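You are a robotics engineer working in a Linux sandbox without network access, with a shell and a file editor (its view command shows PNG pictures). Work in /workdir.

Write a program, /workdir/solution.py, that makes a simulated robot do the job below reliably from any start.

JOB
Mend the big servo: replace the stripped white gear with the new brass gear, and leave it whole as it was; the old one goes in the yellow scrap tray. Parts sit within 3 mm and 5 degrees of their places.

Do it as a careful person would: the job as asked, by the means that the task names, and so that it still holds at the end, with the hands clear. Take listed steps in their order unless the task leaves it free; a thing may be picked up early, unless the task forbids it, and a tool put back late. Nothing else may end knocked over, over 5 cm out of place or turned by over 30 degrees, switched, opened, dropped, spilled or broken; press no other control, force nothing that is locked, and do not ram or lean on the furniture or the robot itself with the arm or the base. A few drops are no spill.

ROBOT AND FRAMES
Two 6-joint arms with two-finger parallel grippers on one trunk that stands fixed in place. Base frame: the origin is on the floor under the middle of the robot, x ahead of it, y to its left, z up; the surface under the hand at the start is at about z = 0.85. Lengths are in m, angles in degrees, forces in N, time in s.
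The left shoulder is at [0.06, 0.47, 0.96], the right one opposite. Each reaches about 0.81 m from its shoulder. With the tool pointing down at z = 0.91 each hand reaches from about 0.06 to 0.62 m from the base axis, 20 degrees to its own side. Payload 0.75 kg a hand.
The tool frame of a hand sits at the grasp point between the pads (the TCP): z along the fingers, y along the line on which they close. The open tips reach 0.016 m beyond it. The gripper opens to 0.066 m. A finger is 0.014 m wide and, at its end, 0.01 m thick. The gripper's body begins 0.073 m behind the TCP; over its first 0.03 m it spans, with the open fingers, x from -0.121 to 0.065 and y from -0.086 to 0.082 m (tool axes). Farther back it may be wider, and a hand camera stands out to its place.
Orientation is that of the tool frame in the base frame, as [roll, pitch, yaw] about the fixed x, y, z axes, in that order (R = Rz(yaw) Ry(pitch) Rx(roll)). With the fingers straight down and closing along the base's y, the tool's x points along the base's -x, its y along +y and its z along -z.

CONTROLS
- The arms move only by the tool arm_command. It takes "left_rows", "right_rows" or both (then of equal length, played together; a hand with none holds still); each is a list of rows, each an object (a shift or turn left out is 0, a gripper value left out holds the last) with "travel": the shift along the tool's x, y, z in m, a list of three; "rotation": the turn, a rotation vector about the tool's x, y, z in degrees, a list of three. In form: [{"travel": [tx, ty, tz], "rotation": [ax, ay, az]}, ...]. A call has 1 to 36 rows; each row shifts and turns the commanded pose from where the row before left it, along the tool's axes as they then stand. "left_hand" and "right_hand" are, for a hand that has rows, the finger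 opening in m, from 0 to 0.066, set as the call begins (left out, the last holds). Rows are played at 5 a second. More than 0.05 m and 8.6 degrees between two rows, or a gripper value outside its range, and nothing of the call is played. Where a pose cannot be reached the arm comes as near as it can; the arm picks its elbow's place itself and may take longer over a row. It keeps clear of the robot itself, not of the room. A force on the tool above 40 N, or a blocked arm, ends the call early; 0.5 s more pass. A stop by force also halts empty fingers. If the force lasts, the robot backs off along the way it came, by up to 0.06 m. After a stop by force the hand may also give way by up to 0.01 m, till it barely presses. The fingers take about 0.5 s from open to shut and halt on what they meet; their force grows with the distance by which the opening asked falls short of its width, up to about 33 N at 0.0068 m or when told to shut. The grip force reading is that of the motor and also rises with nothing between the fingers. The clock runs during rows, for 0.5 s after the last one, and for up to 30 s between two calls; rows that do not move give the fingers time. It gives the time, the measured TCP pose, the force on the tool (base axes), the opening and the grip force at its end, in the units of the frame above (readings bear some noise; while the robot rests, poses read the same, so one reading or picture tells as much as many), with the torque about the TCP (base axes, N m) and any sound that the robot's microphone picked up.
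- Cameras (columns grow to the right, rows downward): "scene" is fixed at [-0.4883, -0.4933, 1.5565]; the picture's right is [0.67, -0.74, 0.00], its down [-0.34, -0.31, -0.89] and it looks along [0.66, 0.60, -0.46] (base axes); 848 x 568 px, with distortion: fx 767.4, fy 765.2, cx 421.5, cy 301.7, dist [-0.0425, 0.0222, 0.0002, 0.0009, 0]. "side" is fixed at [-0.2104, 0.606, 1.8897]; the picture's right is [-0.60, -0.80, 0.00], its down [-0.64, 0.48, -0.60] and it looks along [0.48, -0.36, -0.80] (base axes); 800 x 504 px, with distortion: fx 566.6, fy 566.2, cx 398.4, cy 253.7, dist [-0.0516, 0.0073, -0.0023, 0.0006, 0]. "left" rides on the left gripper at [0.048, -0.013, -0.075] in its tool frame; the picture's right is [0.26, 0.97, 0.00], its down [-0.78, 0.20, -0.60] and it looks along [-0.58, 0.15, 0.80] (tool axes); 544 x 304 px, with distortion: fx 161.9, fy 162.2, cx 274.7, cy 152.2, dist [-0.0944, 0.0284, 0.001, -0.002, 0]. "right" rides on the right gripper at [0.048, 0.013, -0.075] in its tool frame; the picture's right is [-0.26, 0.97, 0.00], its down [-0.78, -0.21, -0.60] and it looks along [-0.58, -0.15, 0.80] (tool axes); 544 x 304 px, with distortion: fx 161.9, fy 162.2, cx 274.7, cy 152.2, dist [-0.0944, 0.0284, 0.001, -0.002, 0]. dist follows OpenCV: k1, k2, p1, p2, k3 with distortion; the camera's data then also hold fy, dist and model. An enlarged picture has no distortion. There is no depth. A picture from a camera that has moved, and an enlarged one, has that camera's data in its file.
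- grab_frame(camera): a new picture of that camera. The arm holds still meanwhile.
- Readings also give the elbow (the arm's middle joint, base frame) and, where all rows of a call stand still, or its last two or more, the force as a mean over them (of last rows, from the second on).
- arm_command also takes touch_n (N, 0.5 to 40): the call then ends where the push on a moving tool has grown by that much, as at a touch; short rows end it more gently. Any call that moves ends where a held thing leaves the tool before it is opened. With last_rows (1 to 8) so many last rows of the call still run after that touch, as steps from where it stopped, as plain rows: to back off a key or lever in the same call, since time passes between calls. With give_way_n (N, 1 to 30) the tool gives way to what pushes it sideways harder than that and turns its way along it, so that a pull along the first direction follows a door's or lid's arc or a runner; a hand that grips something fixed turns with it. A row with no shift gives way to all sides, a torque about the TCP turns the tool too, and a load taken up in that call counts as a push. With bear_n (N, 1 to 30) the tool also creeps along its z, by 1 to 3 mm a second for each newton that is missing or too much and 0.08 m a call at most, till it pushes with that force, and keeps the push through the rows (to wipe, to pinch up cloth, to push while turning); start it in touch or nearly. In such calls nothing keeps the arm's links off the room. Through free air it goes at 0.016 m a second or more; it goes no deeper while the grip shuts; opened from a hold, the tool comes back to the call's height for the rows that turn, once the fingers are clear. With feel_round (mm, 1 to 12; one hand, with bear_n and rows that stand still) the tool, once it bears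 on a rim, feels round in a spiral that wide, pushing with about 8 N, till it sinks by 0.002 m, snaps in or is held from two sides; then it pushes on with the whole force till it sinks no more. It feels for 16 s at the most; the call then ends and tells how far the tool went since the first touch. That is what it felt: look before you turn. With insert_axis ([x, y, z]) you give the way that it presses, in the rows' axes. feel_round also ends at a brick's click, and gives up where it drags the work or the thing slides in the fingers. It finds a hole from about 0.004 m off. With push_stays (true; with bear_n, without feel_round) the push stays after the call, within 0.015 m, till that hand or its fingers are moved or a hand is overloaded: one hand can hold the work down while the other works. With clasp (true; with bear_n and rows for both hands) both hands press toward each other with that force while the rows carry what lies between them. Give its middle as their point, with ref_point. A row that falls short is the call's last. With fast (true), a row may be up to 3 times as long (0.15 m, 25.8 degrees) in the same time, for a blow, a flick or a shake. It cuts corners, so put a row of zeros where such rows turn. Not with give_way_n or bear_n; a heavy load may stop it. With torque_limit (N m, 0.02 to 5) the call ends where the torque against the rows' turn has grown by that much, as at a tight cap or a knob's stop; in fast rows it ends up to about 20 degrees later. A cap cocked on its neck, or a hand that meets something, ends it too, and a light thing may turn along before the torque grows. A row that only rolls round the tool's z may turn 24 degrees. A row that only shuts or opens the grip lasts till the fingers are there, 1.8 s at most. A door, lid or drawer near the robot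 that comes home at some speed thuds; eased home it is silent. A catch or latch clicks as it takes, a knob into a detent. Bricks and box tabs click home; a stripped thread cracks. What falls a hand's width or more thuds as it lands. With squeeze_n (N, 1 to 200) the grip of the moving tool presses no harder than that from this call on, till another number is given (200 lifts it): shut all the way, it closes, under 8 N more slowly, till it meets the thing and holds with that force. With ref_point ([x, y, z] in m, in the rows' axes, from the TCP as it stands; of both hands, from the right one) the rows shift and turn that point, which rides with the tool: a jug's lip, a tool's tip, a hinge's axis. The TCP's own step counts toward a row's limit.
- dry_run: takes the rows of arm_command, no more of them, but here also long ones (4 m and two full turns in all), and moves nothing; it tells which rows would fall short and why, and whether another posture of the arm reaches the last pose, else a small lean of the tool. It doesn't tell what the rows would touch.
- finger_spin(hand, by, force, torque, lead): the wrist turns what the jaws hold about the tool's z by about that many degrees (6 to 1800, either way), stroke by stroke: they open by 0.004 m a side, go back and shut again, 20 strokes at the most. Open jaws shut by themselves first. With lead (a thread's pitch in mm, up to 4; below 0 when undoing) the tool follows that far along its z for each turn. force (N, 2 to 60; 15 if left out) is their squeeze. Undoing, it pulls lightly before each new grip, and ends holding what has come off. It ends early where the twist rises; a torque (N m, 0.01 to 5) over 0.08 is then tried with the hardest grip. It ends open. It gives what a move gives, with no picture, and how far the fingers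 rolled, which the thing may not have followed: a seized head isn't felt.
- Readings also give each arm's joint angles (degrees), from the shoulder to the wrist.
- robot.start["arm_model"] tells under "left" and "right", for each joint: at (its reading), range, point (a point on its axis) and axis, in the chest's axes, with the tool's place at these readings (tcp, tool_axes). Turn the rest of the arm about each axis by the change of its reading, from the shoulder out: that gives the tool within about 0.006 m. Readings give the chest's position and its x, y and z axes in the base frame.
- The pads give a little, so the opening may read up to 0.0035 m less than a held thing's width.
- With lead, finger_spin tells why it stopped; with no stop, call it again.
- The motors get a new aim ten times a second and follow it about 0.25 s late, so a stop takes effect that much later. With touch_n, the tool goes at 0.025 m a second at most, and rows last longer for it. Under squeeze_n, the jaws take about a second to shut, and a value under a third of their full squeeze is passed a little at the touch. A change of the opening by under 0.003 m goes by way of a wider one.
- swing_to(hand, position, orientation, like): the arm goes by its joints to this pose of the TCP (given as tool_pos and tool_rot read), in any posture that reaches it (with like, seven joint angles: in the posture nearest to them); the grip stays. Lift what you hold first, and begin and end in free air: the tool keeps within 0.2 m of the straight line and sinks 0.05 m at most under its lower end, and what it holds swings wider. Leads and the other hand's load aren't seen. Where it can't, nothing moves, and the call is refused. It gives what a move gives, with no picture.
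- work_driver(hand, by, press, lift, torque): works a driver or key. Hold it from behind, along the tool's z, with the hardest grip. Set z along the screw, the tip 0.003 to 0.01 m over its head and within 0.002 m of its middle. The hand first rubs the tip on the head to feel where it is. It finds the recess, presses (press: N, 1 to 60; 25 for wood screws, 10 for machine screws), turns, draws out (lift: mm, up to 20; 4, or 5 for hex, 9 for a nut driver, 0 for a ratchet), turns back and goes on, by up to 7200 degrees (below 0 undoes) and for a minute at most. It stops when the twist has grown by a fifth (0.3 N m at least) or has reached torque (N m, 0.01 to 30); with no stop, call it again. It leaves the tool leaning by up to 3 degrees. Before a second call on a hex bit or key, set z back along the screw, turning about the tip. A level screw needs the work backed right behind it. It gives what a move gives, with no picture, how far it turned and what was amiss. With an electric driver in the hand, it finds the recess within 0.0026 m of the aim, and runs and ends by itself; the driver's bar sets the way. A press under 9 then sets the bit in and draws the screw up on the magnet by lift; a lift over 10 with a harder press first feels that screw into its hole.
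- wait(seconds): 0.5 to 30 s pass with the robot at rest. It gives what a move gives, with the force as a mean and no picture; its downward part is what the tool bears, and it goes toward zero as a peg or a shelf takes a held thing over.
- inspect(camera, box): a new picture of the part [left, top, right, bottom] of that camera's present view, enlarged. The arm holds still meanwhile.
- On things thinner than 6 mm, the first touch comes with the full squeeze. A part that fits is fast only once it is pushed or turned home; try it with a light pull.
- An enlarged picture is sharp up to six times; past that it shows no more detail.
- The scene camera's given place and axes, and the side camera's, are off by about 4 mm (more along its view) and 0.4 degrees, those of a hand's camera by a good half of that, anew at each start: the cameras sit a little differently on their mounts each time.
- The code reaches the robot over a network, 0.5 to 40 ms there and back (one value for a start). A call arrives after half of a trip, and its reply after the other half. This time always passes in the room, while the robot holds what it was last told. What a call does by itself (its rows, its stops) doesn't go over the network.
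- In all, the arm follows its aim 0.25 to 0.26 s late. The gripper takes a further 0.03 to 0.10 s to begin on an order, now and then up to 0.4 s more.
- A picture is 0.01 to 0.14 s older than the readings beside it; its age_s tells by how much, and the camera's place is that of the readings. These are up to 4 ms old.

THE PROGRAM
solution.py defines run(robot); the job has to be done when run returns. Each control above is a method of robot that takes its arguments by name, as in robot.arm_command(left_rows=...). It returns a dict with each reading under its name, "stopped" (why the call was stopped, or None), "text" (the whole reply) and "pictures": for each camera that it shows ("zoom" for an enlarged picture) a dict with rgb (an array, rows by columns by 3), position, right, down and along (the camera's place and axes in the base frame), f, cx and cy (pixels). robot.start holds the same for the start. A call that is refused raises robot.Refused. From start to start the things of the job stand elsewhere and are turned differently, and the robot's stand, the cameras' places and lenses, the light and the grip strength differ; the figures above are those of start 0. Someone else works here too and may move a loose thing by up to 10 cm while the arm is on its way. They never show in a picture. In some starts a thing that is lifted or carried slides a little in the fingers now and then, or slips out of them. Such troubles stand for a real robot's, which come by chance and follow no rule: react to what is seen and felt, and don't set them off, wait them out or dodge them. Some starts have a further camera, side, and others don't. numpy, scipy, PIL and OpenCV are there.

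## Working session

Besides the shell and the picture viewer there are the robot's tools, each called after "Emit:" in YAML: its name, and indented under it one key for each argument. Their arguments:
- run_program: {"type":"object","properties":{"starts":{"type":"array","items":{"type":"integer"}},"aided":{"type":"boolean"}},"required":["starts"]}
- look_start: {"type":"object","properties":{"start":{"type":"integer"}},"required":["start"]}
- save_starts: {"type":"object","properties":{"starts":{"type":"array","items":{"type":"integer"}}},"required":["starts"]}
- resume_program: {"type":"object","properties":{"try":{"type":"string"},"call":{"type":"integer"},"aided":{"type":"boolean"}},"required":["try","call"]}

Start 0 reads:
t: 0.0
left_tool_pos: [0.3078, 0.2836, 1.0981]
left_tool_rot: [179.7, -0.4, -180.0]
left_wrist_force: [-0.6, -1.5, 0.8]
left_torque: [0.0, 0.0, -0.04]
left_gripper_width: 0.0661
left_finger_force: 0.1
left_joint angles: [36.9, -8.6, 0.0, 92.4, 0.0, 96.8, 36.8]
left_elbow: [0.0732, 0.4618, 1.2659]
right_tool_pos: [0.3004, -0.4706, 1.1589]
right_tool_rot: [-179.9, -0.2, -179.9]
right_wrist_force: [0.1, 0.4, -0.3]
right_torque: [0.01, -0.03, -0.01]
right_gripper_width: 0.0658
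right_finger_force: 0.0
right_joint angles: [0.0, -19.3, 0.0, 90.7, -0.1, 108.9, -0.2]
right_elbow: [0.0189, -0.4691, 1.2616]
chest position: [0.0, 0.0001, 0.96]
chest axes: [[1.0, 0.0, 0.0], [0.0, 1.0, 0.0], [0.0, 0.0, 1.0]]
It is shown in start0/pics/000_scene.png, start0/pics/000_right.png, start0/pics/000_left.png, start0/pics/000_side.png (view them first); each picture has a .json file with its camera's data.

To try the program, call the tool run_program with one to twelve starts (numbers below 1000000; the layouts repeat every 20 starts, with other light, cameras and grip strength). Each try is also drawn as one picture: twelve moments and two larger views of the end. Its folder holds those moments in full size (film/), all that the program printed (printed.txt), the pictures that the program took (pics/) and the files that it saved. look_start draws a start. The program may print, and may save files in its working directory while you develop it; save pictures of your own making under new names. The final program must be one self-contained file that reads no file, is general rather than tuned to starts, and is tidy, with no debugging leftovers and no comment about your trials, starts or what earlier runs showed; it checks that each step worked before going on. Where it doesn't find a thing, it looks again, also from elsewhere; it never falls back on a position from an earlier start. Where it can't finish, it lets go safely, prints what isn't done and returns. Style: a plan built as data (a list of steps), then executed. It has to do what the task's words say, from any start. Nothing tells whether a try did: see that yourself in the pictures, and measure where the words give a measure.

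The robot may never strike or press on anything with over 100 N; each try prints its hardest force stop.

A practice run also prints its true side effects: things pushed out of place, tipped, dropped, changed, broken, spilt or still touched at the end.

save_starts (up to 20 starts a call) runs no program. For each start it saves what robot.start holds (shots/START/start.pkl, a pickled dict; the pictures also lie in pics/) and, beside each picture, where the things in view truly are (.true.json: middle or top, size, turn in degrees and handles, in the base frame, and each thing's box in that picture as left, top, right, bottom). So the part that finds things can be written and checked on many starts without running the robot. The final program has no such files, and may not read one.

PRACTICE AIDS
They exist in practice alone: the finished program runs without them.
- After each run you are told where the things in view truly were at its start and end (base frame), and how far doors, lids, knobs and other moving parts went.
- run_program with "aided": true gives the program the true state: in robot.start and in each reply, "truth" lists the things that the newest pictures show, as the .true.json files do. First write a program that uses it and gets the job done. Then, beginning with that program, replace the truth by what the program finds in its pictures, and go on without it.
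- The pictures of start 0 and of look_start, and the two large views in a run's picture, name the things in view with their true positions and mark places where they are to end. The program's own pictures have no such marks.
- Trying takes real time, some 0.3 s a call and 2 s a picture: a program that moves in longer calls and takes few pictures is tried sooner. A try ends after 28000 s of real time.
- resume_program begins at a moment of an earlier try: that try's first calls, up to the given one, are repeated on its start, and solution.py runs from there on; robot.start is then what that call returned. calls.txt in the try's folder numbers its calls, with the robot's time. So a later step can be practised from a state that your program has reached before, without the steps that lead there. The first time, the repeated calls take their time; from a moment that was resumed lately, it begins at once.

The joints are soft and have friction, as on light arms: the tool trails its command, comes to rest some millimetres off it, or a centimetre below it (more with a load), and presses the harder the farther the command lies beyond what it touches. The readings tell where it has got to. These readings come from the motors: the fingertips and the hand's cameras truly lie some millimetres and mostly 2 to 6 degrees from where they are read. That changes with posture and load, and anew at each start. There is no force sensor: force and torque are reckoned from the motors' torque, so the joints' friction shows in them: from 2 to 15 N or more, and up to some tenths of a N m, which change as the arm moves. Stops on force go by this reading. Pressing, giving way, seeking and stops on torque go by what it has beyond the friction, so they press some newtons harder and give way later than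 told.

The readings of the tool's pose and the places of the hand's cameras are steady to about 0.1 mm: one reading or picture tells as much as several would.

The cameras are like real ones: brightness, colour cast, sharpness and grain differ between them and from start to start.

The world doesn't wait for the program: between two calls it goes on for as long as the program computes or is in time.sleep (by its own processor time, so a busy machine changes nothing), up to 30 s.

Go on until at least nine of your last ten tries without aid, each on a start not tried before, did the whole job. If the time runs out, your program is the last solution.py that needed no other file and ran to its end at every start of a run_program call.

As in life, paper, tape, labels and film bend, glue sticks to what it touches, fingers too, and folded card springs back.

```bash
cd /workdir; ls -laR . | head -60; cat start0/pics/*.json; nproc; python3 -V; pip list 2>/dev/null
```

```text
.:
total 16
drwxr-xr-x  4 agent agent 4096 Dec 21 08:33 .
drwxr-xr-x 22 root  root  4096 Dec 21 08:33 ..
drwxr-xr-x  2 agent agent 4096 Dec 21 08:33 pics
drwxr-xr-x  3 agent agent 4096 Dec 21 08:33 start0

./pics:
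total 8
drwxr-xr-x 2 agent agent 4096 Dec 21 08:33 .
drwxr-xr-x 4 agent agent 4096 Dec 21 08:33 ..

./start0:
total 12
drwxr-xr-x 3 agent agent 4096 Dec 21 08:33 .
drwxr-xr-x 4 agent agent 4096 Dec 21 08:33 ..
drwxr-xr-x 2 agent agent 4096 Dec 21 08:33 pics

./start0/pics:
total 1640
drwxr-xr-x 2 agent agent   4096 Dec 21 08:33 .
drwxr-xr-x 3 agent agent   4096 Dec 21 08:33 ..
-rw-r--r-- 1 agent agent    273 Jan  1  1970 000_left.json
-rw-r--r-- 1 agent agent 222517 Jan  1  1970 000_left.png
-rw-r--r-- 1 agent agent    277 Jan  1  1970 000_right.json
-rw-r--r-- 1 agent agent 203540 Jan  1  1970 000_right.png
-rw-r--r-- 1 agent agent    277 Jan  1  1970 000_scene.json
-rw-r--r-- 1 agent agent 672095 Jan  1  1970 000_scene.png
-rw-r--r-- 1 agent agent    275 Jan  1  1970 000_side.json
-rw-r--r-- 1 agent agent 547909 Jan  1  1970 000_side.png
{"position": [0.2607, 0.2713, 1.1739], "right": [-0.255, 0.9669, 0.0062], "down": [0.7795, 0.2017, 0.5931], "along": [0.5722, 0.156, -0.8052], "f": 161.9, "cx": 274.7, "cy": 152.2, "fy": 162.2, "dist": [-0.0944, 0.0284, 0.001, -0.002, 0], "model": "radial", "age_s": 0.035}{"position": [0.2532, -0.4566, 1.2336], "right": [0.2549, 0.967, -0.0039], "down": [0.7776, -0.2026, 0.5952], "along": [0.5748, -0.1547, -0.8036], "f": 161.9, "cx": 274.7, "cy": 152.2, "fy": 162.2, "dist": [-0.0944, 0.0284, 0.001, -0.002, 0], "model": "radial", "age_s": 0.023}{"position": [-0.4883, -0.4933, 1.5565], "right": [0.6716, -0.7409, 0.0], "down": [-0.3407, -0.3088, -0.888], "along": [0.6579, 0.5964, -0.4599], "f": 767.4, "cx": 421.5, "cy": 301.7, "fy": 765.2, "dist": [-0.0425, 0.0222, 0.0002, 0.0009, 0], "model": "radial", "age_s": 0.083}{"position": [-0.2104, 0.606, 1.8897], "right": [-0.6044, -0.7967, 0.0], "down": [-0.638, 0.484, -0.5989], "along": [0.4771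, -0.362, -0.8008], "f": 566.6, "cx": 398.4, "cy": 253.7, "fy": 566.2, "dist": [-0.0516, 0.0073, -0.0023, 0.0006, 0], "model": "radial", "age_s": 0.067}2
Python 3.13.15
```

View /workdir/start0/pics/000_scene.png

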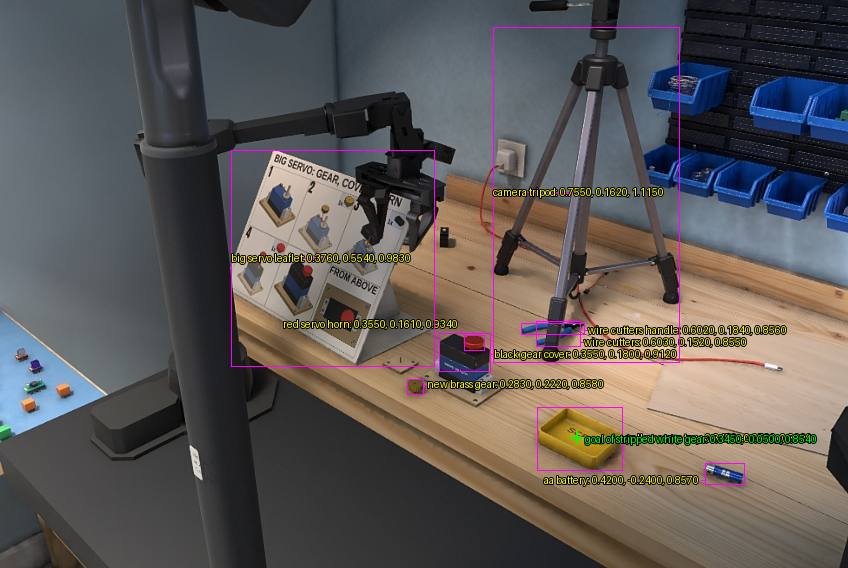

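View /workdir/start0/pics/000_side.png

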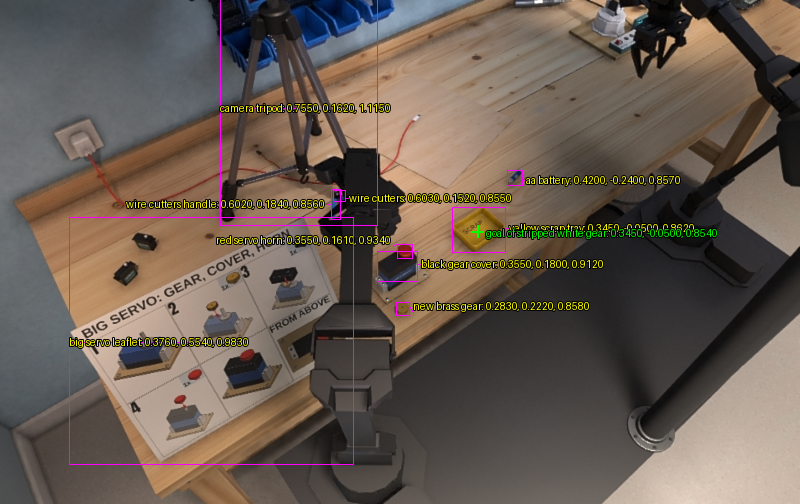

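View /workdir/start0/pics/000_left.png

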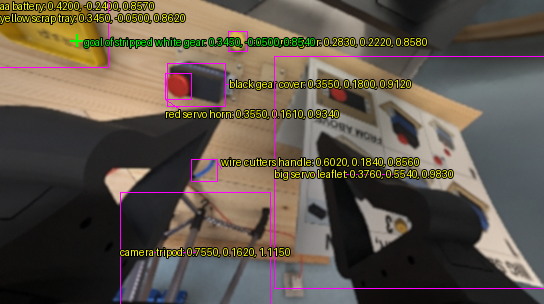

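View /workdir/start0/pics/000_right.png

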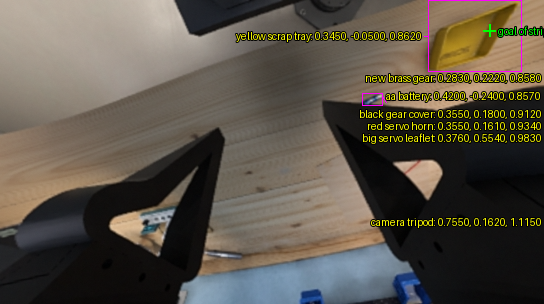

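Emit:
save_starts:
  starts: [0,1,2,3,4,5,6,7,8,9,10,11,12,13,14,15,16,17,18,19]

```text
shots/0: start.pkl, pics/000_scene.true.json, pics/000_right.true.json, pics/000_left.true.json, pics/000_side.true.json
shots/1: start.pkl, pics/000_scene.true.json, pics/000_right.true.json, pics/000_left.true.json, pics/000_side.true.json
shots/2: start.pkl, pics/000_scene.true.json, pics/000_right.true.json, pics/000_left.true.json, pics/000_side.true.json
shots/3: start.pkl, pics/000_scene.true.json, pics/000_right.true.json, pics/000_left.true.json, pics/000_side.true.json
shots/4: start.pkl, pics/000_scene.true.json, pics/000_right.true.json, pics/000_left.true.json, pics/000_side.true.json
shots/5: start.pkl, pics/000_scene.true.json, pics/000_right.true.json, pics/000_left.true.json, pics/000_side.true.json
shots/6: start.pkl, pics/000_scene.true.json, pics/000_right.true.json, pics/000_left.true.json, pics/000_side.true.json
shots/7: start.pkl, pics/000_scene.true.json, pics/000_right.true.json, pics/000_left.true.json, pics/000_side.true.json
shots/8: start.pkl, pics/000_scene.true.json, pics/000_right.true.json, pics/000_left.true.json, pics/000_side.true.json
shots/9: start.pkl, pics/000_scene.true.json, pics/000_right.true.json, pics/000_left.true.json, pics/000_side.true.json
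shots/10: start.pkl, pics/000_scene.true.json, pics/000_right.true.json, pics/000_left.true.json, pics/000_side.true.json
shots/11: start.pkl, pics/000_scene.true.json, pics/000_right.true.json, pics/000_left.true.json, pics/000_side.true.json
shots/12: start.pkl, pics/000_scene.true.json, pics/000_right.true.json, pics/000_left.true.json, pics/000_side.true.json
shots/13: start.pkl, pics/000_scene.true.json, pics/000_right.true.json, pics/000_left.true.json, pics/000_side.true.json
shots/14: start.pkl, pics/000_scene.true.json, pics/000_right.true.json, pics/000_left.true.json, pics/000_side.true.json
shots/15: start.pkl, pics/000_scene.true.json, pics/000_right.true.json, pics/000_left.true.json, pics/000_side.true.json
shots/16: start.pkl, pics/000_scene.true.json, pics/000_right.true.json, pics/000_left.true.json, pics/000_side.true.json
shots/17: start.pkl, pics/000_scene.true.json, pics/000_right.true.json, pics/000_left.true.json, pics/000_side.true.json
shots/18: start.pkl, pics/000_scene.true.json, pics/000_right.true.json, pics/000_left.true.json, pics/000_side.true.json
shots/19: start.pkl, pics/000_scene.true.json, pics/000_right.true.json, pics/000_left.true.json, pics/000_side.true.json
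```

```bash
cd /workdir; ls -R shots/0; cat shots/0/pics/000_scene.true.json; echo; python3 -c "
import pickle
s=pickle.load(open('shots/0/start.pkl','rb'))
for k,v in s.items():
    if k=='pictures':
        for c,p in v.items(): print(c,{a:(b if a!='rgb' else b.shape) for a,b in p.items()})
    else: print(k,repr(v))
"; python3 -c "import cv2,scipy,numpy,PIL;print(cv2.__version__,scipy.__version__,numpy.__version__,PIL.__version__)"; python3 -c "import matplotlib"; free -g
```

```text
shots/0:
pics
start.pkl

shots/0/pics:
000_left.json
000_left.png
000_left.true.json
000_right.json
000_right.png
000_right.true.json
000_scene.json
000_scene.png
000_scene.true.json
000_side.json
000_side.png
000_side.true.json
{"time_s": 0.0, "things": [{"name": "new brass gear", "centre": [0.283, 0.222, 0.858], "size": [0.027, 0.026, 0.016], "yaw": -12.0, "tilt": 0, "foot_top_z": [0.85, 0.866], "box": [407, 379, 423, 394]}, {"name": "black gear cover", "centre": [0.355, 0.18, 0.912], "size": [0.076, 0.038, 0.024], "yaw": -90.0, "tilt": 0, "foot_top_z": [0.9, 0.924], "box": [439, 333, 490, 371]}, {"name": "red servo horn", "centre": [0.355, 0.161, 0.934], "size": [0.032, 0.032, 0.016], "yaw": -90.0, "tilt": 0, "foot_top_z": [0.926, 0.942], "box": [464, 335, 484, 350]}, {"name": "scrap tray", "top": [0.345, -0.05, 0.854], "size": [0.094, 0.074], "yaw": -90.0}, {"name": "big servo leaflet", "centre": [0.376, 0.554, 0.983], "size": [0.42, 0.193, 0.265], "yaw": -93.0, "tilt": 0, "foot_top_z": [0.85, 1.115], "box": [231, 150, 434, 366]}, {"name": "wire cutters handle", "centre": [0.602, 0.184, 0.856], "moves": "turns", "axis": [0.0, 0.0, 1.0], "pivot": [0.645, 0.148, 0.85], "now": -0.0, "shut_open": [0.0, 22.0], "box": [521, 323, 584, 334]}, {"name": "wire cutters", "centre": [0.603, 0.152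, 0.855], "size": [0.119, 0.039, 0.011], "yaw": -21.0, "tilt": 0, "foot_top_z": [0.85, 0.861], "box": [536, 321, 580, 346]}, {"name": "aa battery", "centre": [0.42, -0.24, 0.857], "size": [0.05, 0.014, 0.015], "yaw": -77.0, "tilt": 0, "foot_top_z": [0.85, 0.864], "box": [705, 463, 744, 484]}, {"name": "camera tripod", "centre": [0.755, 0.162, 1.115], "size": [0.341, 0.389, 0.531], "yaw": -39.0, "tilt": 0, "foot_top_z": [0.85, 1.381], "box": [493, 27, 679, 362]}, {"name": "yellow scrap tray", "centre": [0.345, -0.05, 0.862], "size": [0.1, 0.08, 0.025], "yaw": -90.0, "tilt": 0, "foot_top_z": [0.85, 0.875], "box": [537, 407, 622, 470]}]}
stopped None
text 't: 0.0\nleft_tool_pos: [0.3078, 0.2836, 1.0981]\nleft_tool_rot: [179.7, -0.4, -180.0]\nleft_wrist_force: [-0.6, -1.5, 0.8]\nleft_torque: [0.0, 0.0, -0.04]\nleft_gripper_width: 0.0661\nleft_finger_force: 0.1\nleft_joint angles: [36.9, -8.6, 0.0, 92.4, 0.0, 96.8, 36.8]\nleft_elbow: [0.0732, 0.4618, 1.2659]\nright_tool_pos: [0.3004, -0.4706, 1.1589]\nright_tool_rot: [-179.9, -0.2, -179.9]\nright_wrist_force: [0.1, 0.4, -0.3]\nright_torque: [0.01, -0.03, -0.01]\nright_gripper_width: 0.0658\nright_finger_force: 0.0\nright_joint angles: [0.0, -19.3, 0.0, 90.7, -0.1, 108.9, -0.2]\nright_elbow: [0.0189, -0.4691, 1.2616]\nchest position: [0.0, 0.0001, 0.96]\nchest axes: [[1.0, 0.0, 0.0], [0.0, 1.0, 0.0], [0.0, 0.0, 1.0]]'
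t 0.0
left_tool_pos [0.3078, 0.2836, 1.0981]
left_tool_rot [179.7, -0.4, -180.0]
left_wrist_force [-0.6, -1.5, 0.8]
left_torque [0.0, 0.0, -0.04]
left_gripper_width 0.0661
left_finger_force 0.1
left_joint angles [36.9, -8.6, 0.0, 92.4, 0.0, 96.8, 36.8]
left_elbow [0.0732, 0.4618, 1.2659]
right_tool_pos [0.3004, -0.4706, 1.1589]
right_tool_rot [-179.9, -0.2, -179.9]
right_wrist_force [0.1, 0.4, -0.3]
right_torque [0.01, -0.03, -0.01]
right_gripper_width 0.0658
right_finger_force 0.0
right_joint angles [0.0, -19.3, 0.0, 90.7, -0.1, 108.9, -0.2]
right_elbow [0.0189, -0.4691, 1.2616]
chest position [0.0, 0.0001, 0.96]
chest axes [[1.0, 0.0, 0.0], [0.0, 1.0, 0.0], [0.0, 0.0, 1.0]]
scene {'position': array([-0.4883, -0.4933,  1.5565]), 'right': array([ 0.6716, -0.7409,  0.    ]), 'down': array([-0.3407, -0.3088, -0.888 ]), 'along': array([ 0.6579,  0.5964, -0.4599]), 'f': 767.4, 'cx': 421.5, 'cy': 301.7, 'fy': 765.2, 'dist': array([-0.0425,  0.0222,  0.0002,  0.0009,  0.    ]), 'model': 'radial', 'age_s': 0.083, 'rgb': (568, 848, 3)}
right {'position': array([ 0.2532, -0.4566,  1.2336]), 'right': array([ 0.2549,  0.967 , -0.0039]), 'down': array([ 0.7776, -0.2026,  0.5952]), 'along': array([ 0.5748, -0.1547, -0.8036]), 'f': 161.9, 'cx': 274.7, 'cy': 152.2, 'fy': 162.2, 'dist': array([-0.0944,  0.0284,  0.001 , -0.002 ,  0.    ]), 'model': 'radial', 'age_s': 0.023, 'rgb': (304, 544, 3)}
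left {'position': array([0.2607, 0.2713, 1.1739]), 'right': array([-0.255 ,  0.9669,  0.0062]), 'down': array([0.7795, 0.2017, 0.5931]), 'along': array([ 0.5722,  0.156 , -0.8052]), 'f': 161.9, 'cx': 274.7, 'cy': 152.2, 'fy': 162.2, 'dist': array([-0.0944,  0.0284,  0.001 , -0.002 ,  0.    ]), 'model': 'radial', 'age_s': 0.035, 'rgb': (304, 544, 3)}
side {'position': array([-0.2104,  0.606 ,  1.8897]), 'right': array([-0.6044, -0.7967,  0.    ]), 'down': array([-0.638 ,  0.484 , -0.5989]), 'along': array([ 0.4771, -0.362 , -0.8008]), 'f': 566.6, 'cx': 398.4, 'cy': 253.7, 'fy': 566.2, 'dist': array([-0.0516,  0.0073, -0.0023,  0.0006,  0.    ]), 'model': 'radial', 'age_s': 0.067, 'rgb': (504, 800, 3)}
arm_model {'left': {'at': [36.92, -8.63, 0.0, 92.42, 0.05, 96.78, 36.84], 'range': [[-175.0, 175.0], [-104.0, 70.0], [0.0, 0.0], [2.0, 178.0], [-175.0, 175.0], [-105.0, 126.0], [-175.0, 175.0]], 'point': [[0.06, 0.47, -0.048], [0.06, 0.47, 0.0], [0.06, 0.47, 0.0], [0.0711, 0.4617, 0.3055], [0.2301, 0.3422, 0.3272], [0.3095, 0.2825, 0.338], [0.3087, 0.2831, 0.2333]], 'axis': [[0.0, 0.0, -1.0], [0.6006, 0.7995, 0.0], [0.0, 0.0, 0.0], [0.6006, 0.7995, 0.0], [-0.7948, 0.5971, -0.1082], [0.6007, 0.7995, -0.0008], [0.0084, -0.0053, 1.0]], 'slides': [False, False, False, False, False, False, False], 'tcp': [0.3079, 0.2836, 0.1383], 'tool_axes': [[-1.0, 0.0007, 0.0076], [0.0007, 1.0, 0.0053], [-0.0076, 0.0053, -1.0]]}, 'right': {'at': [0.0, -19.31, 0.0, 90.68, -0.15, 108.91, -0.16], 'range': [[-175.0, 175.0], [-104.0, 70.0], [0.0, 0.0], [2.0, 178.0], [-175.0, 175.0], [-105.0, 126.0], [-175.0, 175.0]], 'point': [[0.06, -0.47, -0.0481], [0.06, -0.47, 0.0], [0.06, -0.47, 0.0], [0.017, -0.47, 0.3028], [0.2065, -0.47, 0.3667], [0.3013, -0.47, 0.3986], [0.3008, -0.4703, 0.2939]], 'axis':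 [[0.0, 0.0, 1.0], [0.0, 1.0, 0.0], [0.0, 0.0, 0.0], [0.0, 1.0, 0.0], [0.9476, 0.0, 0.3194], [0.0008, 1.0, -0.0024], [-0.0049, -0.0024, -1.0]], 'slides': [False, False, False, False, False, False, False], 'tcp': [0.3004, -0.4705, 0.1989], 'tool_axes': [[-1.0, -0.0012, 0.0041], [-0.0012, 1.0, -0.0024], [-0.0041, -0.0024, -1.0]]}}
4.12.0 1.16.1 2.3.5 12.3.0
               total        used        free      shared  buff/cache   available
Mem:               3           0           3           0           0           3
Swap:              0           0           0Traceback (most recent call last):
  File "<string>", line 1, in <module>
    import matplotlib
ModuleNotFoundError: No module named 'matplotlib'
```

```bash
cd /workdir; python3 -c "
import pickle,json,glob
for i in range(20):
    s=pickle.load(open(f'shots/{i}/start.pkl','rb'))
    print(i,list(s['pictures']),s['left_tool_pos'],s['right_tool_pos'],s['chest position'], s['pictures']['scene']['position'],s['pictures']['left']['f'],s['pictures']['left']['rgb'].shape,s['pictures']['scene']['rgb'].shape)
    th={}
    for f in glob.glob(f'shots/{i}/pics/*.true.json'):
        for t in json.load(open(f))['things']: th[t['name']]=t
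    for n in ['red servo horn','black gear cover','new brass gear','yellow scrap tray','big servo leaflet']:
        t=th.pop(n,None)
        if t: print('    ',n,t['centre'],t['size'],t['yaw'])
    print('      ',[(n,t.get('centre')) for n,t in th.items() if n!='scrap tray'])
"
```

```text
0 ['scene', 'right', 'left', 'side'] [0.3078, 0.2836, 1.0981] [0.3004, -0.4706, 1.1589] [0.0, 0.0001, 0.96] [-0.4883 -0.4933  1.5565] 161.9 (304, 544, 3) (568, 848, 3)
     red servo horn [0.355, 0.161, 0.934] [0.032, 0.032, 0.016] -90.0
     black gear cover [0.355, 0.18, 0.912] [0.076, 0.038, 0.024] -90.0
     new brass gear [0.283, 0.222, 0.858] [0.027, 0.026, 0.016] -12.0
     yellow scrap tray [0.345, -0.05, 0.862] [0.1, 0.08, 0.025] -90.0
     big servo leaflet [0.376, 0.554, 0.983] [0.42, 0.193, 0.265] -93.0
       [('wire cutters handle', [0.602, 0.184, 0.856]), ('wire cutters', [0.603, 0.152, 0.855]), ('aa battery', [0.42, -0.24, 0.857]), ('camera tripod', [0.755, 0.162, 1.115])]
1 ['scene', 'right', 'left', 'side'] [0.307, 0.1775, 1.1368] [0.2713, -0.1012, 1.0972] [0.0, -0.0, 0.96] [-0.3096 -0.3736  1.5381] 161.9 (304, 544, 3) (568, 848, 3)
     red servo horn [0.305, 0.061, 0.934] [0.032, 0.032, 0.016] -90.0
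     black gear cover [0.305, 0.08, 0.912] [0.076, 0.038, 0.024] -90.0
     new brass gear [0.341, -0.022, 0.858] [0.027, 0.026, 0.016] -106.0
     yellow scrap tray [0.295, -0.15, 0.862] [0.1, 0.08, 0.025] -90.0
     big servo leaflet [0.335, 0.462, 0.983] [0.42, 0.193, 0.265] -89.0
       [('aa battery', [0.37, -0.34, 0.857]), ('camera tripod', [0.705, 0.062, 1.115]), ('wire cutters handle', [0.552, 0.084, 0.856]), ('wire cutters', [0.553, 0.052, 0.855]), ('tripod pan head', [0.665, 0.094, 1.398])]
2 ['scene', 'right', 'left', 'side'] [0.3035, 0.1828, 1.0971] [0.2806, -0.0734, 1.0963] [0.0, 0.0003, 0.96] [-0.2145 -0.2314  1.6335] 161.9 (304, 544, 3) (568, 848, 3)
     red servo horn [0.355, 0.061, 0.934] [0.032, 0.032, 0.016] -90.0
     black gear cover [0.355, 0.08, 0.912] [0.076, 0.038, 0.024] -90.0
     new brass gear [0.296, 0.191, 0.86] [0.027, 0.026, 0.016] 31.0
     yellow scrap tray [0.352, -0.035, 0.862] [0.1, 0.08, 0.025] 97.0
     big servo leaflet [0.379, 0.462, 0.983] [0.42, 0.193, 0.265] -89.0
       [('aa battery', [0.42, -0.34, 0.857]), ('wire cutters handle', [0.602, 0.084, 0.856]), ('wire cutters', [0.603, 0.052, 0.855]), ('camera tripod', [0.755, 0.062, 1.115])]
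3 ['scene', 'right', 'left', 'side'] [0.2585, 0.1315, 1.1323] [0.2663, -0.1149, 1.0971] [0.0, -0.0, 0.9602] [-0.2586 -0.3715  1.5113] 161.9 (304, 544, 3) (568, 848, 3)
     red servo horn [0.405, 0.061, 0.934] [0.032, 0.032, 0.016] -90.0
     black gear cover [0.405, 0.08, 0.912] [0.076, 0.038, 0.024] -90.0
     new brass gear [0.372, -0.057, 0.858] [0.027, 0.026, 0.016] -18.0
     yellow scrap tray [0.395, -0.15, 0.862] [0.1, 0.08, 0.025] -90.0
     big servo leaflet [0.422, 0.445, 0.983] [0.42, 0.193, 0.265] -88.0
       [('aa battery', [0.47, -0.34, 0.857])]
4 ['scene', 'right', 'left', 'side'] [0.3315, 0.4245, 1.0983] [0.3005, -0.4697, 1.1583] [-0.0001, -0.0, 0.96] [0.8547 1.0089 1.6531] 161.9 (304, 544, 3) (568, 848, 3)
     red servo horn [0.355, 0.211, 0.934] [0.032, 0.032, 0.016] -90.0
     black gear cover [0.355, 0.23, 0.912] [0.076, 0.038, 0.024] -90.0
     new brass gear [0.451, 0.117, 0.858] [0.027, 0.026, 0.016] 8.0
     big servo leaflet [0.371, 0.622, 0.983] [0.42, 0.193, 0.265] -90.0
       [('wire cutters handle', [0.602, 0.234, 0.856]), ('wire cutters', [0.603, 0.202, 0.855]), ('camera tripod', [0.755, 0.212, 1.115]), ('aa battery', [0.42, -0.19, 0.857]), ('circuit board', [0.61, 0.68, 0.856])]
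5 ['scene', 'right', 'left', 'side'] [0.2883, 0.3039, 1.1762] [0.3004, -0.4696, 1.1583] [-0.0, 0.0002, 0.96] [-0.0131  0.7906  1.8588] 161.9 (304, 544, 3) (568, 848, 3)
     red servo horn [0.455, 0.211, 0.934] [0.032, 0.032, 0.016] -90.0
     black gear cover [0.455, 0.23, 0.912] [0.076, 0.038, 0.024] -90.0
     new brass gear [0.391, 0.289, 0.858] [0.027, 0.026, 0.016] 157.0
     big servo leaflet [0.489, 0.611, 0.983] [0.42, 0.193, 0.265] -93.0
       []
6 ['scene', 'right', 'left', 'side'] [0.3585, 0.3596, 1.1269] [0.3004, -0.4697, 1.1582] [-0.0001, 0.0, 0.9599] [-0.114   0.7384  1.8276] 161.9 (304, 544, 3) (568, 848, 3)
     red servo horn [0.355, 0.161, 0.934] [0.032, 0.032, 0.016] -90.0
     black gear cover [0.355, 0.18, 0.912] [0.076, 0.038, 0.024] -90.0
     new brass gear [0.431, 0.279, 0.858] [0.027, 0.026, 0.016] 177.0
     big servo leaflet [0.399, 0.57, 0.983] [0.42, 0.193, 0.265] -90.0
       [('camera tripod', [0.755, 0.162, 1.115]), ('aa battery', [0.42, -0.24, 0.857]), ('wire cutters handle', [0.602, 0.184, 0.856]), ('wire cutters', [0.603, 0.152, 0.855])]
7 ['scene', 'right', 'left', 'side'] [0.3125, 0.1674, 1.0975] [0.2745, -0.0937, 1.0973] [0.0001, 0.0001, 0.96] [0.8233 0.5934 1.6948] 161.9 (304, 544, 3) (568, 848, 3)
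     red servo horn [0.405, 0.061, 0.934] [0.032, 0.032, 0.016] -90.0
     black gear cover [0.405, 0.08, 0.912] [0.076, 0.038, 0.024] -90.0
     new brass gear [0.488, 0.145, 0.858] [0.027, 0.026, 0.016] -89.0
     yellow scrap tray [0.395, -0.15, 0.862] [0.1, 0.08, 0.025] -90.0
     big servo leaflet [0.433, 0.454, 0.983] [0.42, 0.193, 0.265] -91.0
       [('aa battery', [0.47, -0.34, 0.857]), ('wire cutters', [0.653, 0.052, 0.855]), ('wire cutters handle', [0.652, 0.084, 0.856])]
8 ['scene', 'right', 'left', 'side'] [0.2677, 0.113, 1.0976] [0.2666, -0.1149, 1.097] [0.0001, -0.0001, 0.9599] [-0.362  -0.3358  1.5348] 161.9 (304, 544, 3) (568, 848, 3)
     red servo horn [0.355, 0.061, 0.934] [0.032, 0.032, 0.016] -90.0
     black gear cover [0.355, 0.08, 0.912] [0.076, 0.038, 0.024] -90.0
     new brass gear [0.278, 0.007, 0.858] [0.027, 0.026, 0.016] -19.0
     yellow scrap tray [0.345, -0.15, 0.862] [0.1, 0.08, 0.025] -90.0
     big servo leaflet [0.387, 0.457, 0.983] [0.42, 0.193, 0.265] -92.0
       [('aa battery', [0.42, -0.34, 0.857]), ('wire cutters', [0.603, 0.052, 0.855]), ('wire cutters handle', [0.602, 0.084, 0.856])]
9 ['scene', 'right', 'left', 'side'] [0.2701, 0.1057, 1.0968] [0.2664, -0.116, 1.1375] [0.0001, -0.0001, 0.96] [0.9824 0.8428 1.3907] 161.9 (304, 544, 3) (568, 848, 3)
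     red servo horn [0.455, 0.061, 0.934] [0.032, 0.032, 0.016] -90.0
     black gear cover [0.455, 0.08, 0.912] [0.076, 0.038, 0.024] -90.0
     new brass gear [0.419, -0.038, 0.858] [0.027, 0.026, 0.016] 143.0
     yellow scrap tray [0.445, -0.15, 0.862] [0.1, 0.08, 0.025] -90.0
     big servo leaflet [0.474, 0.449, 0.983] [0.42, 0.193, 0.265] -94.0
       [('aa battery', [0.52, -0.34, 0.857])]
10 ['scene', 'right', 'left', 'side'] [0.3054, 0.1798, 1.0973] [0.2757, -0.0904, 1.0969] [-0.0, 0.0, 0.96] [-0.1366 -0.3466  1.5928] 161.9 (304, 544, 3) (568, 848, 3)
     red servo horn [0.355, 0.111, 0.934] [0.032, 0.032, 0.016] -90.0
     black gear cover [0.355, 0.13, 0.912] [0.076, 0.038, 0.024] -90.0
     new brass gear [0.428, -0.024, 0.858] [0.027, 0.026, 0.016] 38.0
     yellow scrap tray [0.345, -0.1, 0.862] [0.1, 0.08, 0.025] -90.0
     big servo leaflet [0.39, 0.502, 0.983] [0.42, 0.193, 0.265] -92.0
       [('aa battery', [0.42, -0.29, 0.857]), ('wire cutters', [0.603, 0.102, 0.855]), ('wire cutters handle', [0.602, 0.134, 0.856]), ('camera tripod', [0.755, 0.112, 1.115])]
11 ['scene', 'right', 'left', 'side'] [0.3519, 0.2867, 1.0984] [0.2871, -0.0446, 1.0956] [0.0, 0.0001, 0.9599] [0.8454 0.6734 1.705 ] 161.9 (304, 544, 3) (568, 848, 3)
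     red servo horn [0.405, 0.161, 0.934] [0.032, 0.032, 0.016] -90.0
     black gear cover [0.405, 0.18, 0.912] [0.076, 0.038, 0.024] -90.0
     new brass gear [0.493, 0.25, 0.858] [0.027, 0.026, 0.016] 109.0
     yellow scrap tray [0.395, -0.05, 0.862] [0.1, 0.08, 0.025] -90.0
     big servo leaflet [0.437, 0.567, 0.983] [0.42, 0.193, 0.265] -92.0
       [('aa battery', [0.47, -0.24, 0.857]), ('wire cutters handle', [0.652, 0.184, 0.856]), ('wire cutters', [0.653, 0.152, 0.855]), ('camera tripod', [0.805, 0.162, 1.115])]
12 ['scene', 'right', 'left', 'side'] [0.3166, 0.2738, 1.0985] [0.2873, -0.0404, 1.0959] [-0.0002, 0.0001, 0.96] [0.8447 0.8676 1.5859] 161.9 (304, 544, 3) (568, 848, 3)
     red servo horn [0.355, 0.111, 0.934] [0.032, 0.032, 0.016] -90.0
     black gear cover [0.355, 0.13, 0.912] [0.076, 0.038, 0.024] -90.0
     new brass gear [0.437, 0.159, 0.858] [0.027, 0.026, 0.016] 131.0
     yellow scrap tray [0.345, -0.1, 0.862] [0.1, 0.08, 0.025] -90.0
     big servo leaflet [0.374, 0.494, 0.983] [0.42, 0.193, 0.265] -93.0
       [('aa battery', [0.42, -0.29, 0.857]), ('wire cutters handle', [0.602, 0.134, 0.856]), ('wire cutters', [0.603, 0.102, 0.855]), ('camera tripod', [0.755, 0.112, 1.115])]
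13 ['scene', 'right', 'left', 'side'] [0.2733, 0.0981, 1.1313] [0.2732, -0.0978, 1.0967] [-0.0, -0.0001, 0.96] [-0.008   0.7987  1.6702] 161.9 (304, 544, 3) (568, 848, 3)
     red servo horn [0.455, 0.061, 0.934] [0.032, 0.032, 0.016] -90.0
     black gear cover [0.455, 0.08, 0.912] [0.076, 0.038, 0.024] -90.0
     new brass gear [0.431, -0.05, 0.858] [0.027, 0.026, 0.016] 19.0
     yellow scrap tray [0.445, -0.15, 0.862] [0.1, 0.08, 0.025] -90.0
       []
14 ['scene', 'right', 'left', 'side'] [0.2905, 0.2034, 1.1308] [0.2851, -0.0544, 1.0959] [-0.0, 0.0001, 0.9601] [-0.1766 -0.3592  1.595 ] 161.9 (304, 544, 3) (568, 848, 3)
     red servo horn [0.405, 0.111, 0.934] [0.032, 0.032, 0.016] -90.0
     black gear cover [0.405, 0.13, 0.912] [0.076, 0.038, 0.024] -90.0
     new brass gear [0.317, 0.264, 0.858] [0.027, 0.026, 0.016] -158.0
     yellow scrap tray [0.395, -0.1, 0.862] [0.1, 0.08, 0.025] -90.0
     big servo leaflet [0.449, 0.52, 0.983] [0.42, 0.193, 0.265] -90.0
       [('aa battery', [0.47, -0.29, 0.857])]
15 ['scene', 'right', 'left', 'side'] [0.2642, 0.119, 1.1212] [0.2678, -0.1114, 1.0967] [0.0001, -0.0001, 0.96] [0.9175 0.6448 1.5263] 161.9 (304, 544, 3) (568, 848, 3)
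     red servo horn [0.405, 0.061, 0.934] [0.032, 0.032, 0.016] -90.0
     black gear cover [0.405, 0.08, 0.912] [0.076, 0.038, 0.024] -90.0
     new brass gear [0.354, 0.085, 0.858] [0.027, 0.026, 0.016] 18.0
     yellow scrap tray [0.395, -0.15, 0.862] [0.1, 0.08, 0.025] -90.0
     big servo leaflet [0.423, 0.442, 0.983] [0.42, 0.193, 0.265] -94.0
       [('aa battery', [0.47, -0.34, 0.857])]
16 ['scene', 'right', 'left', 'side'] [0.3051, 0.3432, 1.1216] [0.2891, -0.0275, 1.0956] [-0.0001, 0.0001, 0.96] [0.7459 0.2313 1.7747] 161.9 (304, 544, 3) (568, 848, 3)
     red servo horn [0.305, 0.161, 0.934] [0.032, 0.032, 0.016] -90.0
     black gear cover [0.305, 0.18, 0.912] [0.076, 0.038, 0.024] -90.0
     new brass gear [0.292, 0.043, 0.858] [0.027, 0.026, 0.016] -93.0
     yellow scrap tray [0.295, -0.05, 0.862] [0.1, 0.08, 0.025] -90.0
     big servo leaflet [0.32, 0.562, 0.983] [0.42, 0.193, 0.265] -88.0
       [('aa battery', [0.37, -0.24, 0.857]), ('wire cutters', [0.553, 0.152, 0.855]), ('camera tripod', [0.705, 0.162, 1.115]), ('wire cutters handle', [0.552, 0.184, 0.856])]
17 ['scene', 'right', 'left', 'side'] [0.2635, 0.1209, 1.0974] [0.2656, -0.1176, 1.0969] [-0.0, -0.0001, 0.96] [ 0.6663 -0.403   1.6213] 161.9 (304, 544, 3) (568, 848, 3)
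     red servo horn [0.405, 0.061, 0.934] [0.032, 0.032, 0.016] -90.0
     black gear cover [0.405, 0.08, 0.912] [0.076, 0.038, 0.024] -90.0
     new brass gear [0.348, -0.01, 0.858] [0.027, 0.026, 0.016] -56.0
     yellow scrap tray [0.395, -0.15, 0.862] [0.1, 0.08, 0.025] -90.0
     big servo leaflet [0.449, 0.47, 0.983] [0.42, 0.193, 0.265] -90.0
       [('aa battery', [0.47, -0.34, 0.857])]
18 ['scene', 'right', 'left', 'side'] [0.3145, 0.2769, 1.1536] [0.3006, -0.47, 1.1582] [-0.0, -0.0001, 0.9598] [0.9077 0.6919 1.6085] 161.9 (304, 544, 3) (568, 848, 3)
     red servo horn [0.355, 0.161, 0.934] [0.032, 0.032, 0.016] -90.0
     black gear cover [0.355, 0.18, 0.912] [0.076, 0.038, 0.024] -90.0
     new brass gear [0.28, 0.225, 0.858] [0.027, 0.026, 0.016] -133.0
     yellow scrap tray [0.345, -0.05, 0.862] [0.1, 0.08, 0.025] -90.0
     big servo leaflet [0.365, 0.564, 0.983] [0.42, 0.193, 0.265] -89.0
       [('aa battery', [0.42, -0.24, 0.857]), ('camera tripod', [0.755, 0.162, 1.115]), ('wire cutters handle', [0.602, 0.184, 0.856]), ('wire cutters', [0.603, 0.152, 0.855])]
19 ['scene', 'right', 'left', 'side'] [0.3121, 0.1676, 1.0971] [0.2763, -0.0896, 1.0975] [0.0001, 0.0, 0.9599] [ 0.9043 -0.4559  1.9198] 161.9 (304, 544, 3) (568, 848, 3)
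     red servo horn [0.355, 0.061, 0.934] [0.032, 0.032, 0.016] -90.0
     black gear cover [0.355, 0.08, 0.912] [0.076, 0.038, 0.024] -90.0
     new brass gear [0.457, 0.126, 0.858] [0.027, 0.026, 0.016] 54.0
     yellow scrap tray [0.345, -0.15, 0.862] [0.1, 0.08, 0.025] -90.0
     big servo leaflet [0.38, 0.469, 0.983] [0.42, 0.193, 0.265] -89.0
       [('aa battery', [0.42, -0.34, 0.857]), ('wire cutters', [0.603, 0.052, 0.855]), ('wire cutters handle', [0.602, 0.084, 0.856]), ('camera tripod', [0.755, 0.062, 1.115])]
```

```bash
cd /workdir; mkdir -p v; python3 -c "
from PIL import Image
for k in range(2):
  M=Image.new('RGB',(1800,1600))
  for j in range(10):
    i=k*10+j
    im=Image.open(f'shots/{i}/pics/000_scene.png'); im.thumbnail((600,400))
    M.paste(im,((j%3)*600,(j//3)*400))
  M.save(f'v/m{k}.png')
"
```

```text
(no output)
```

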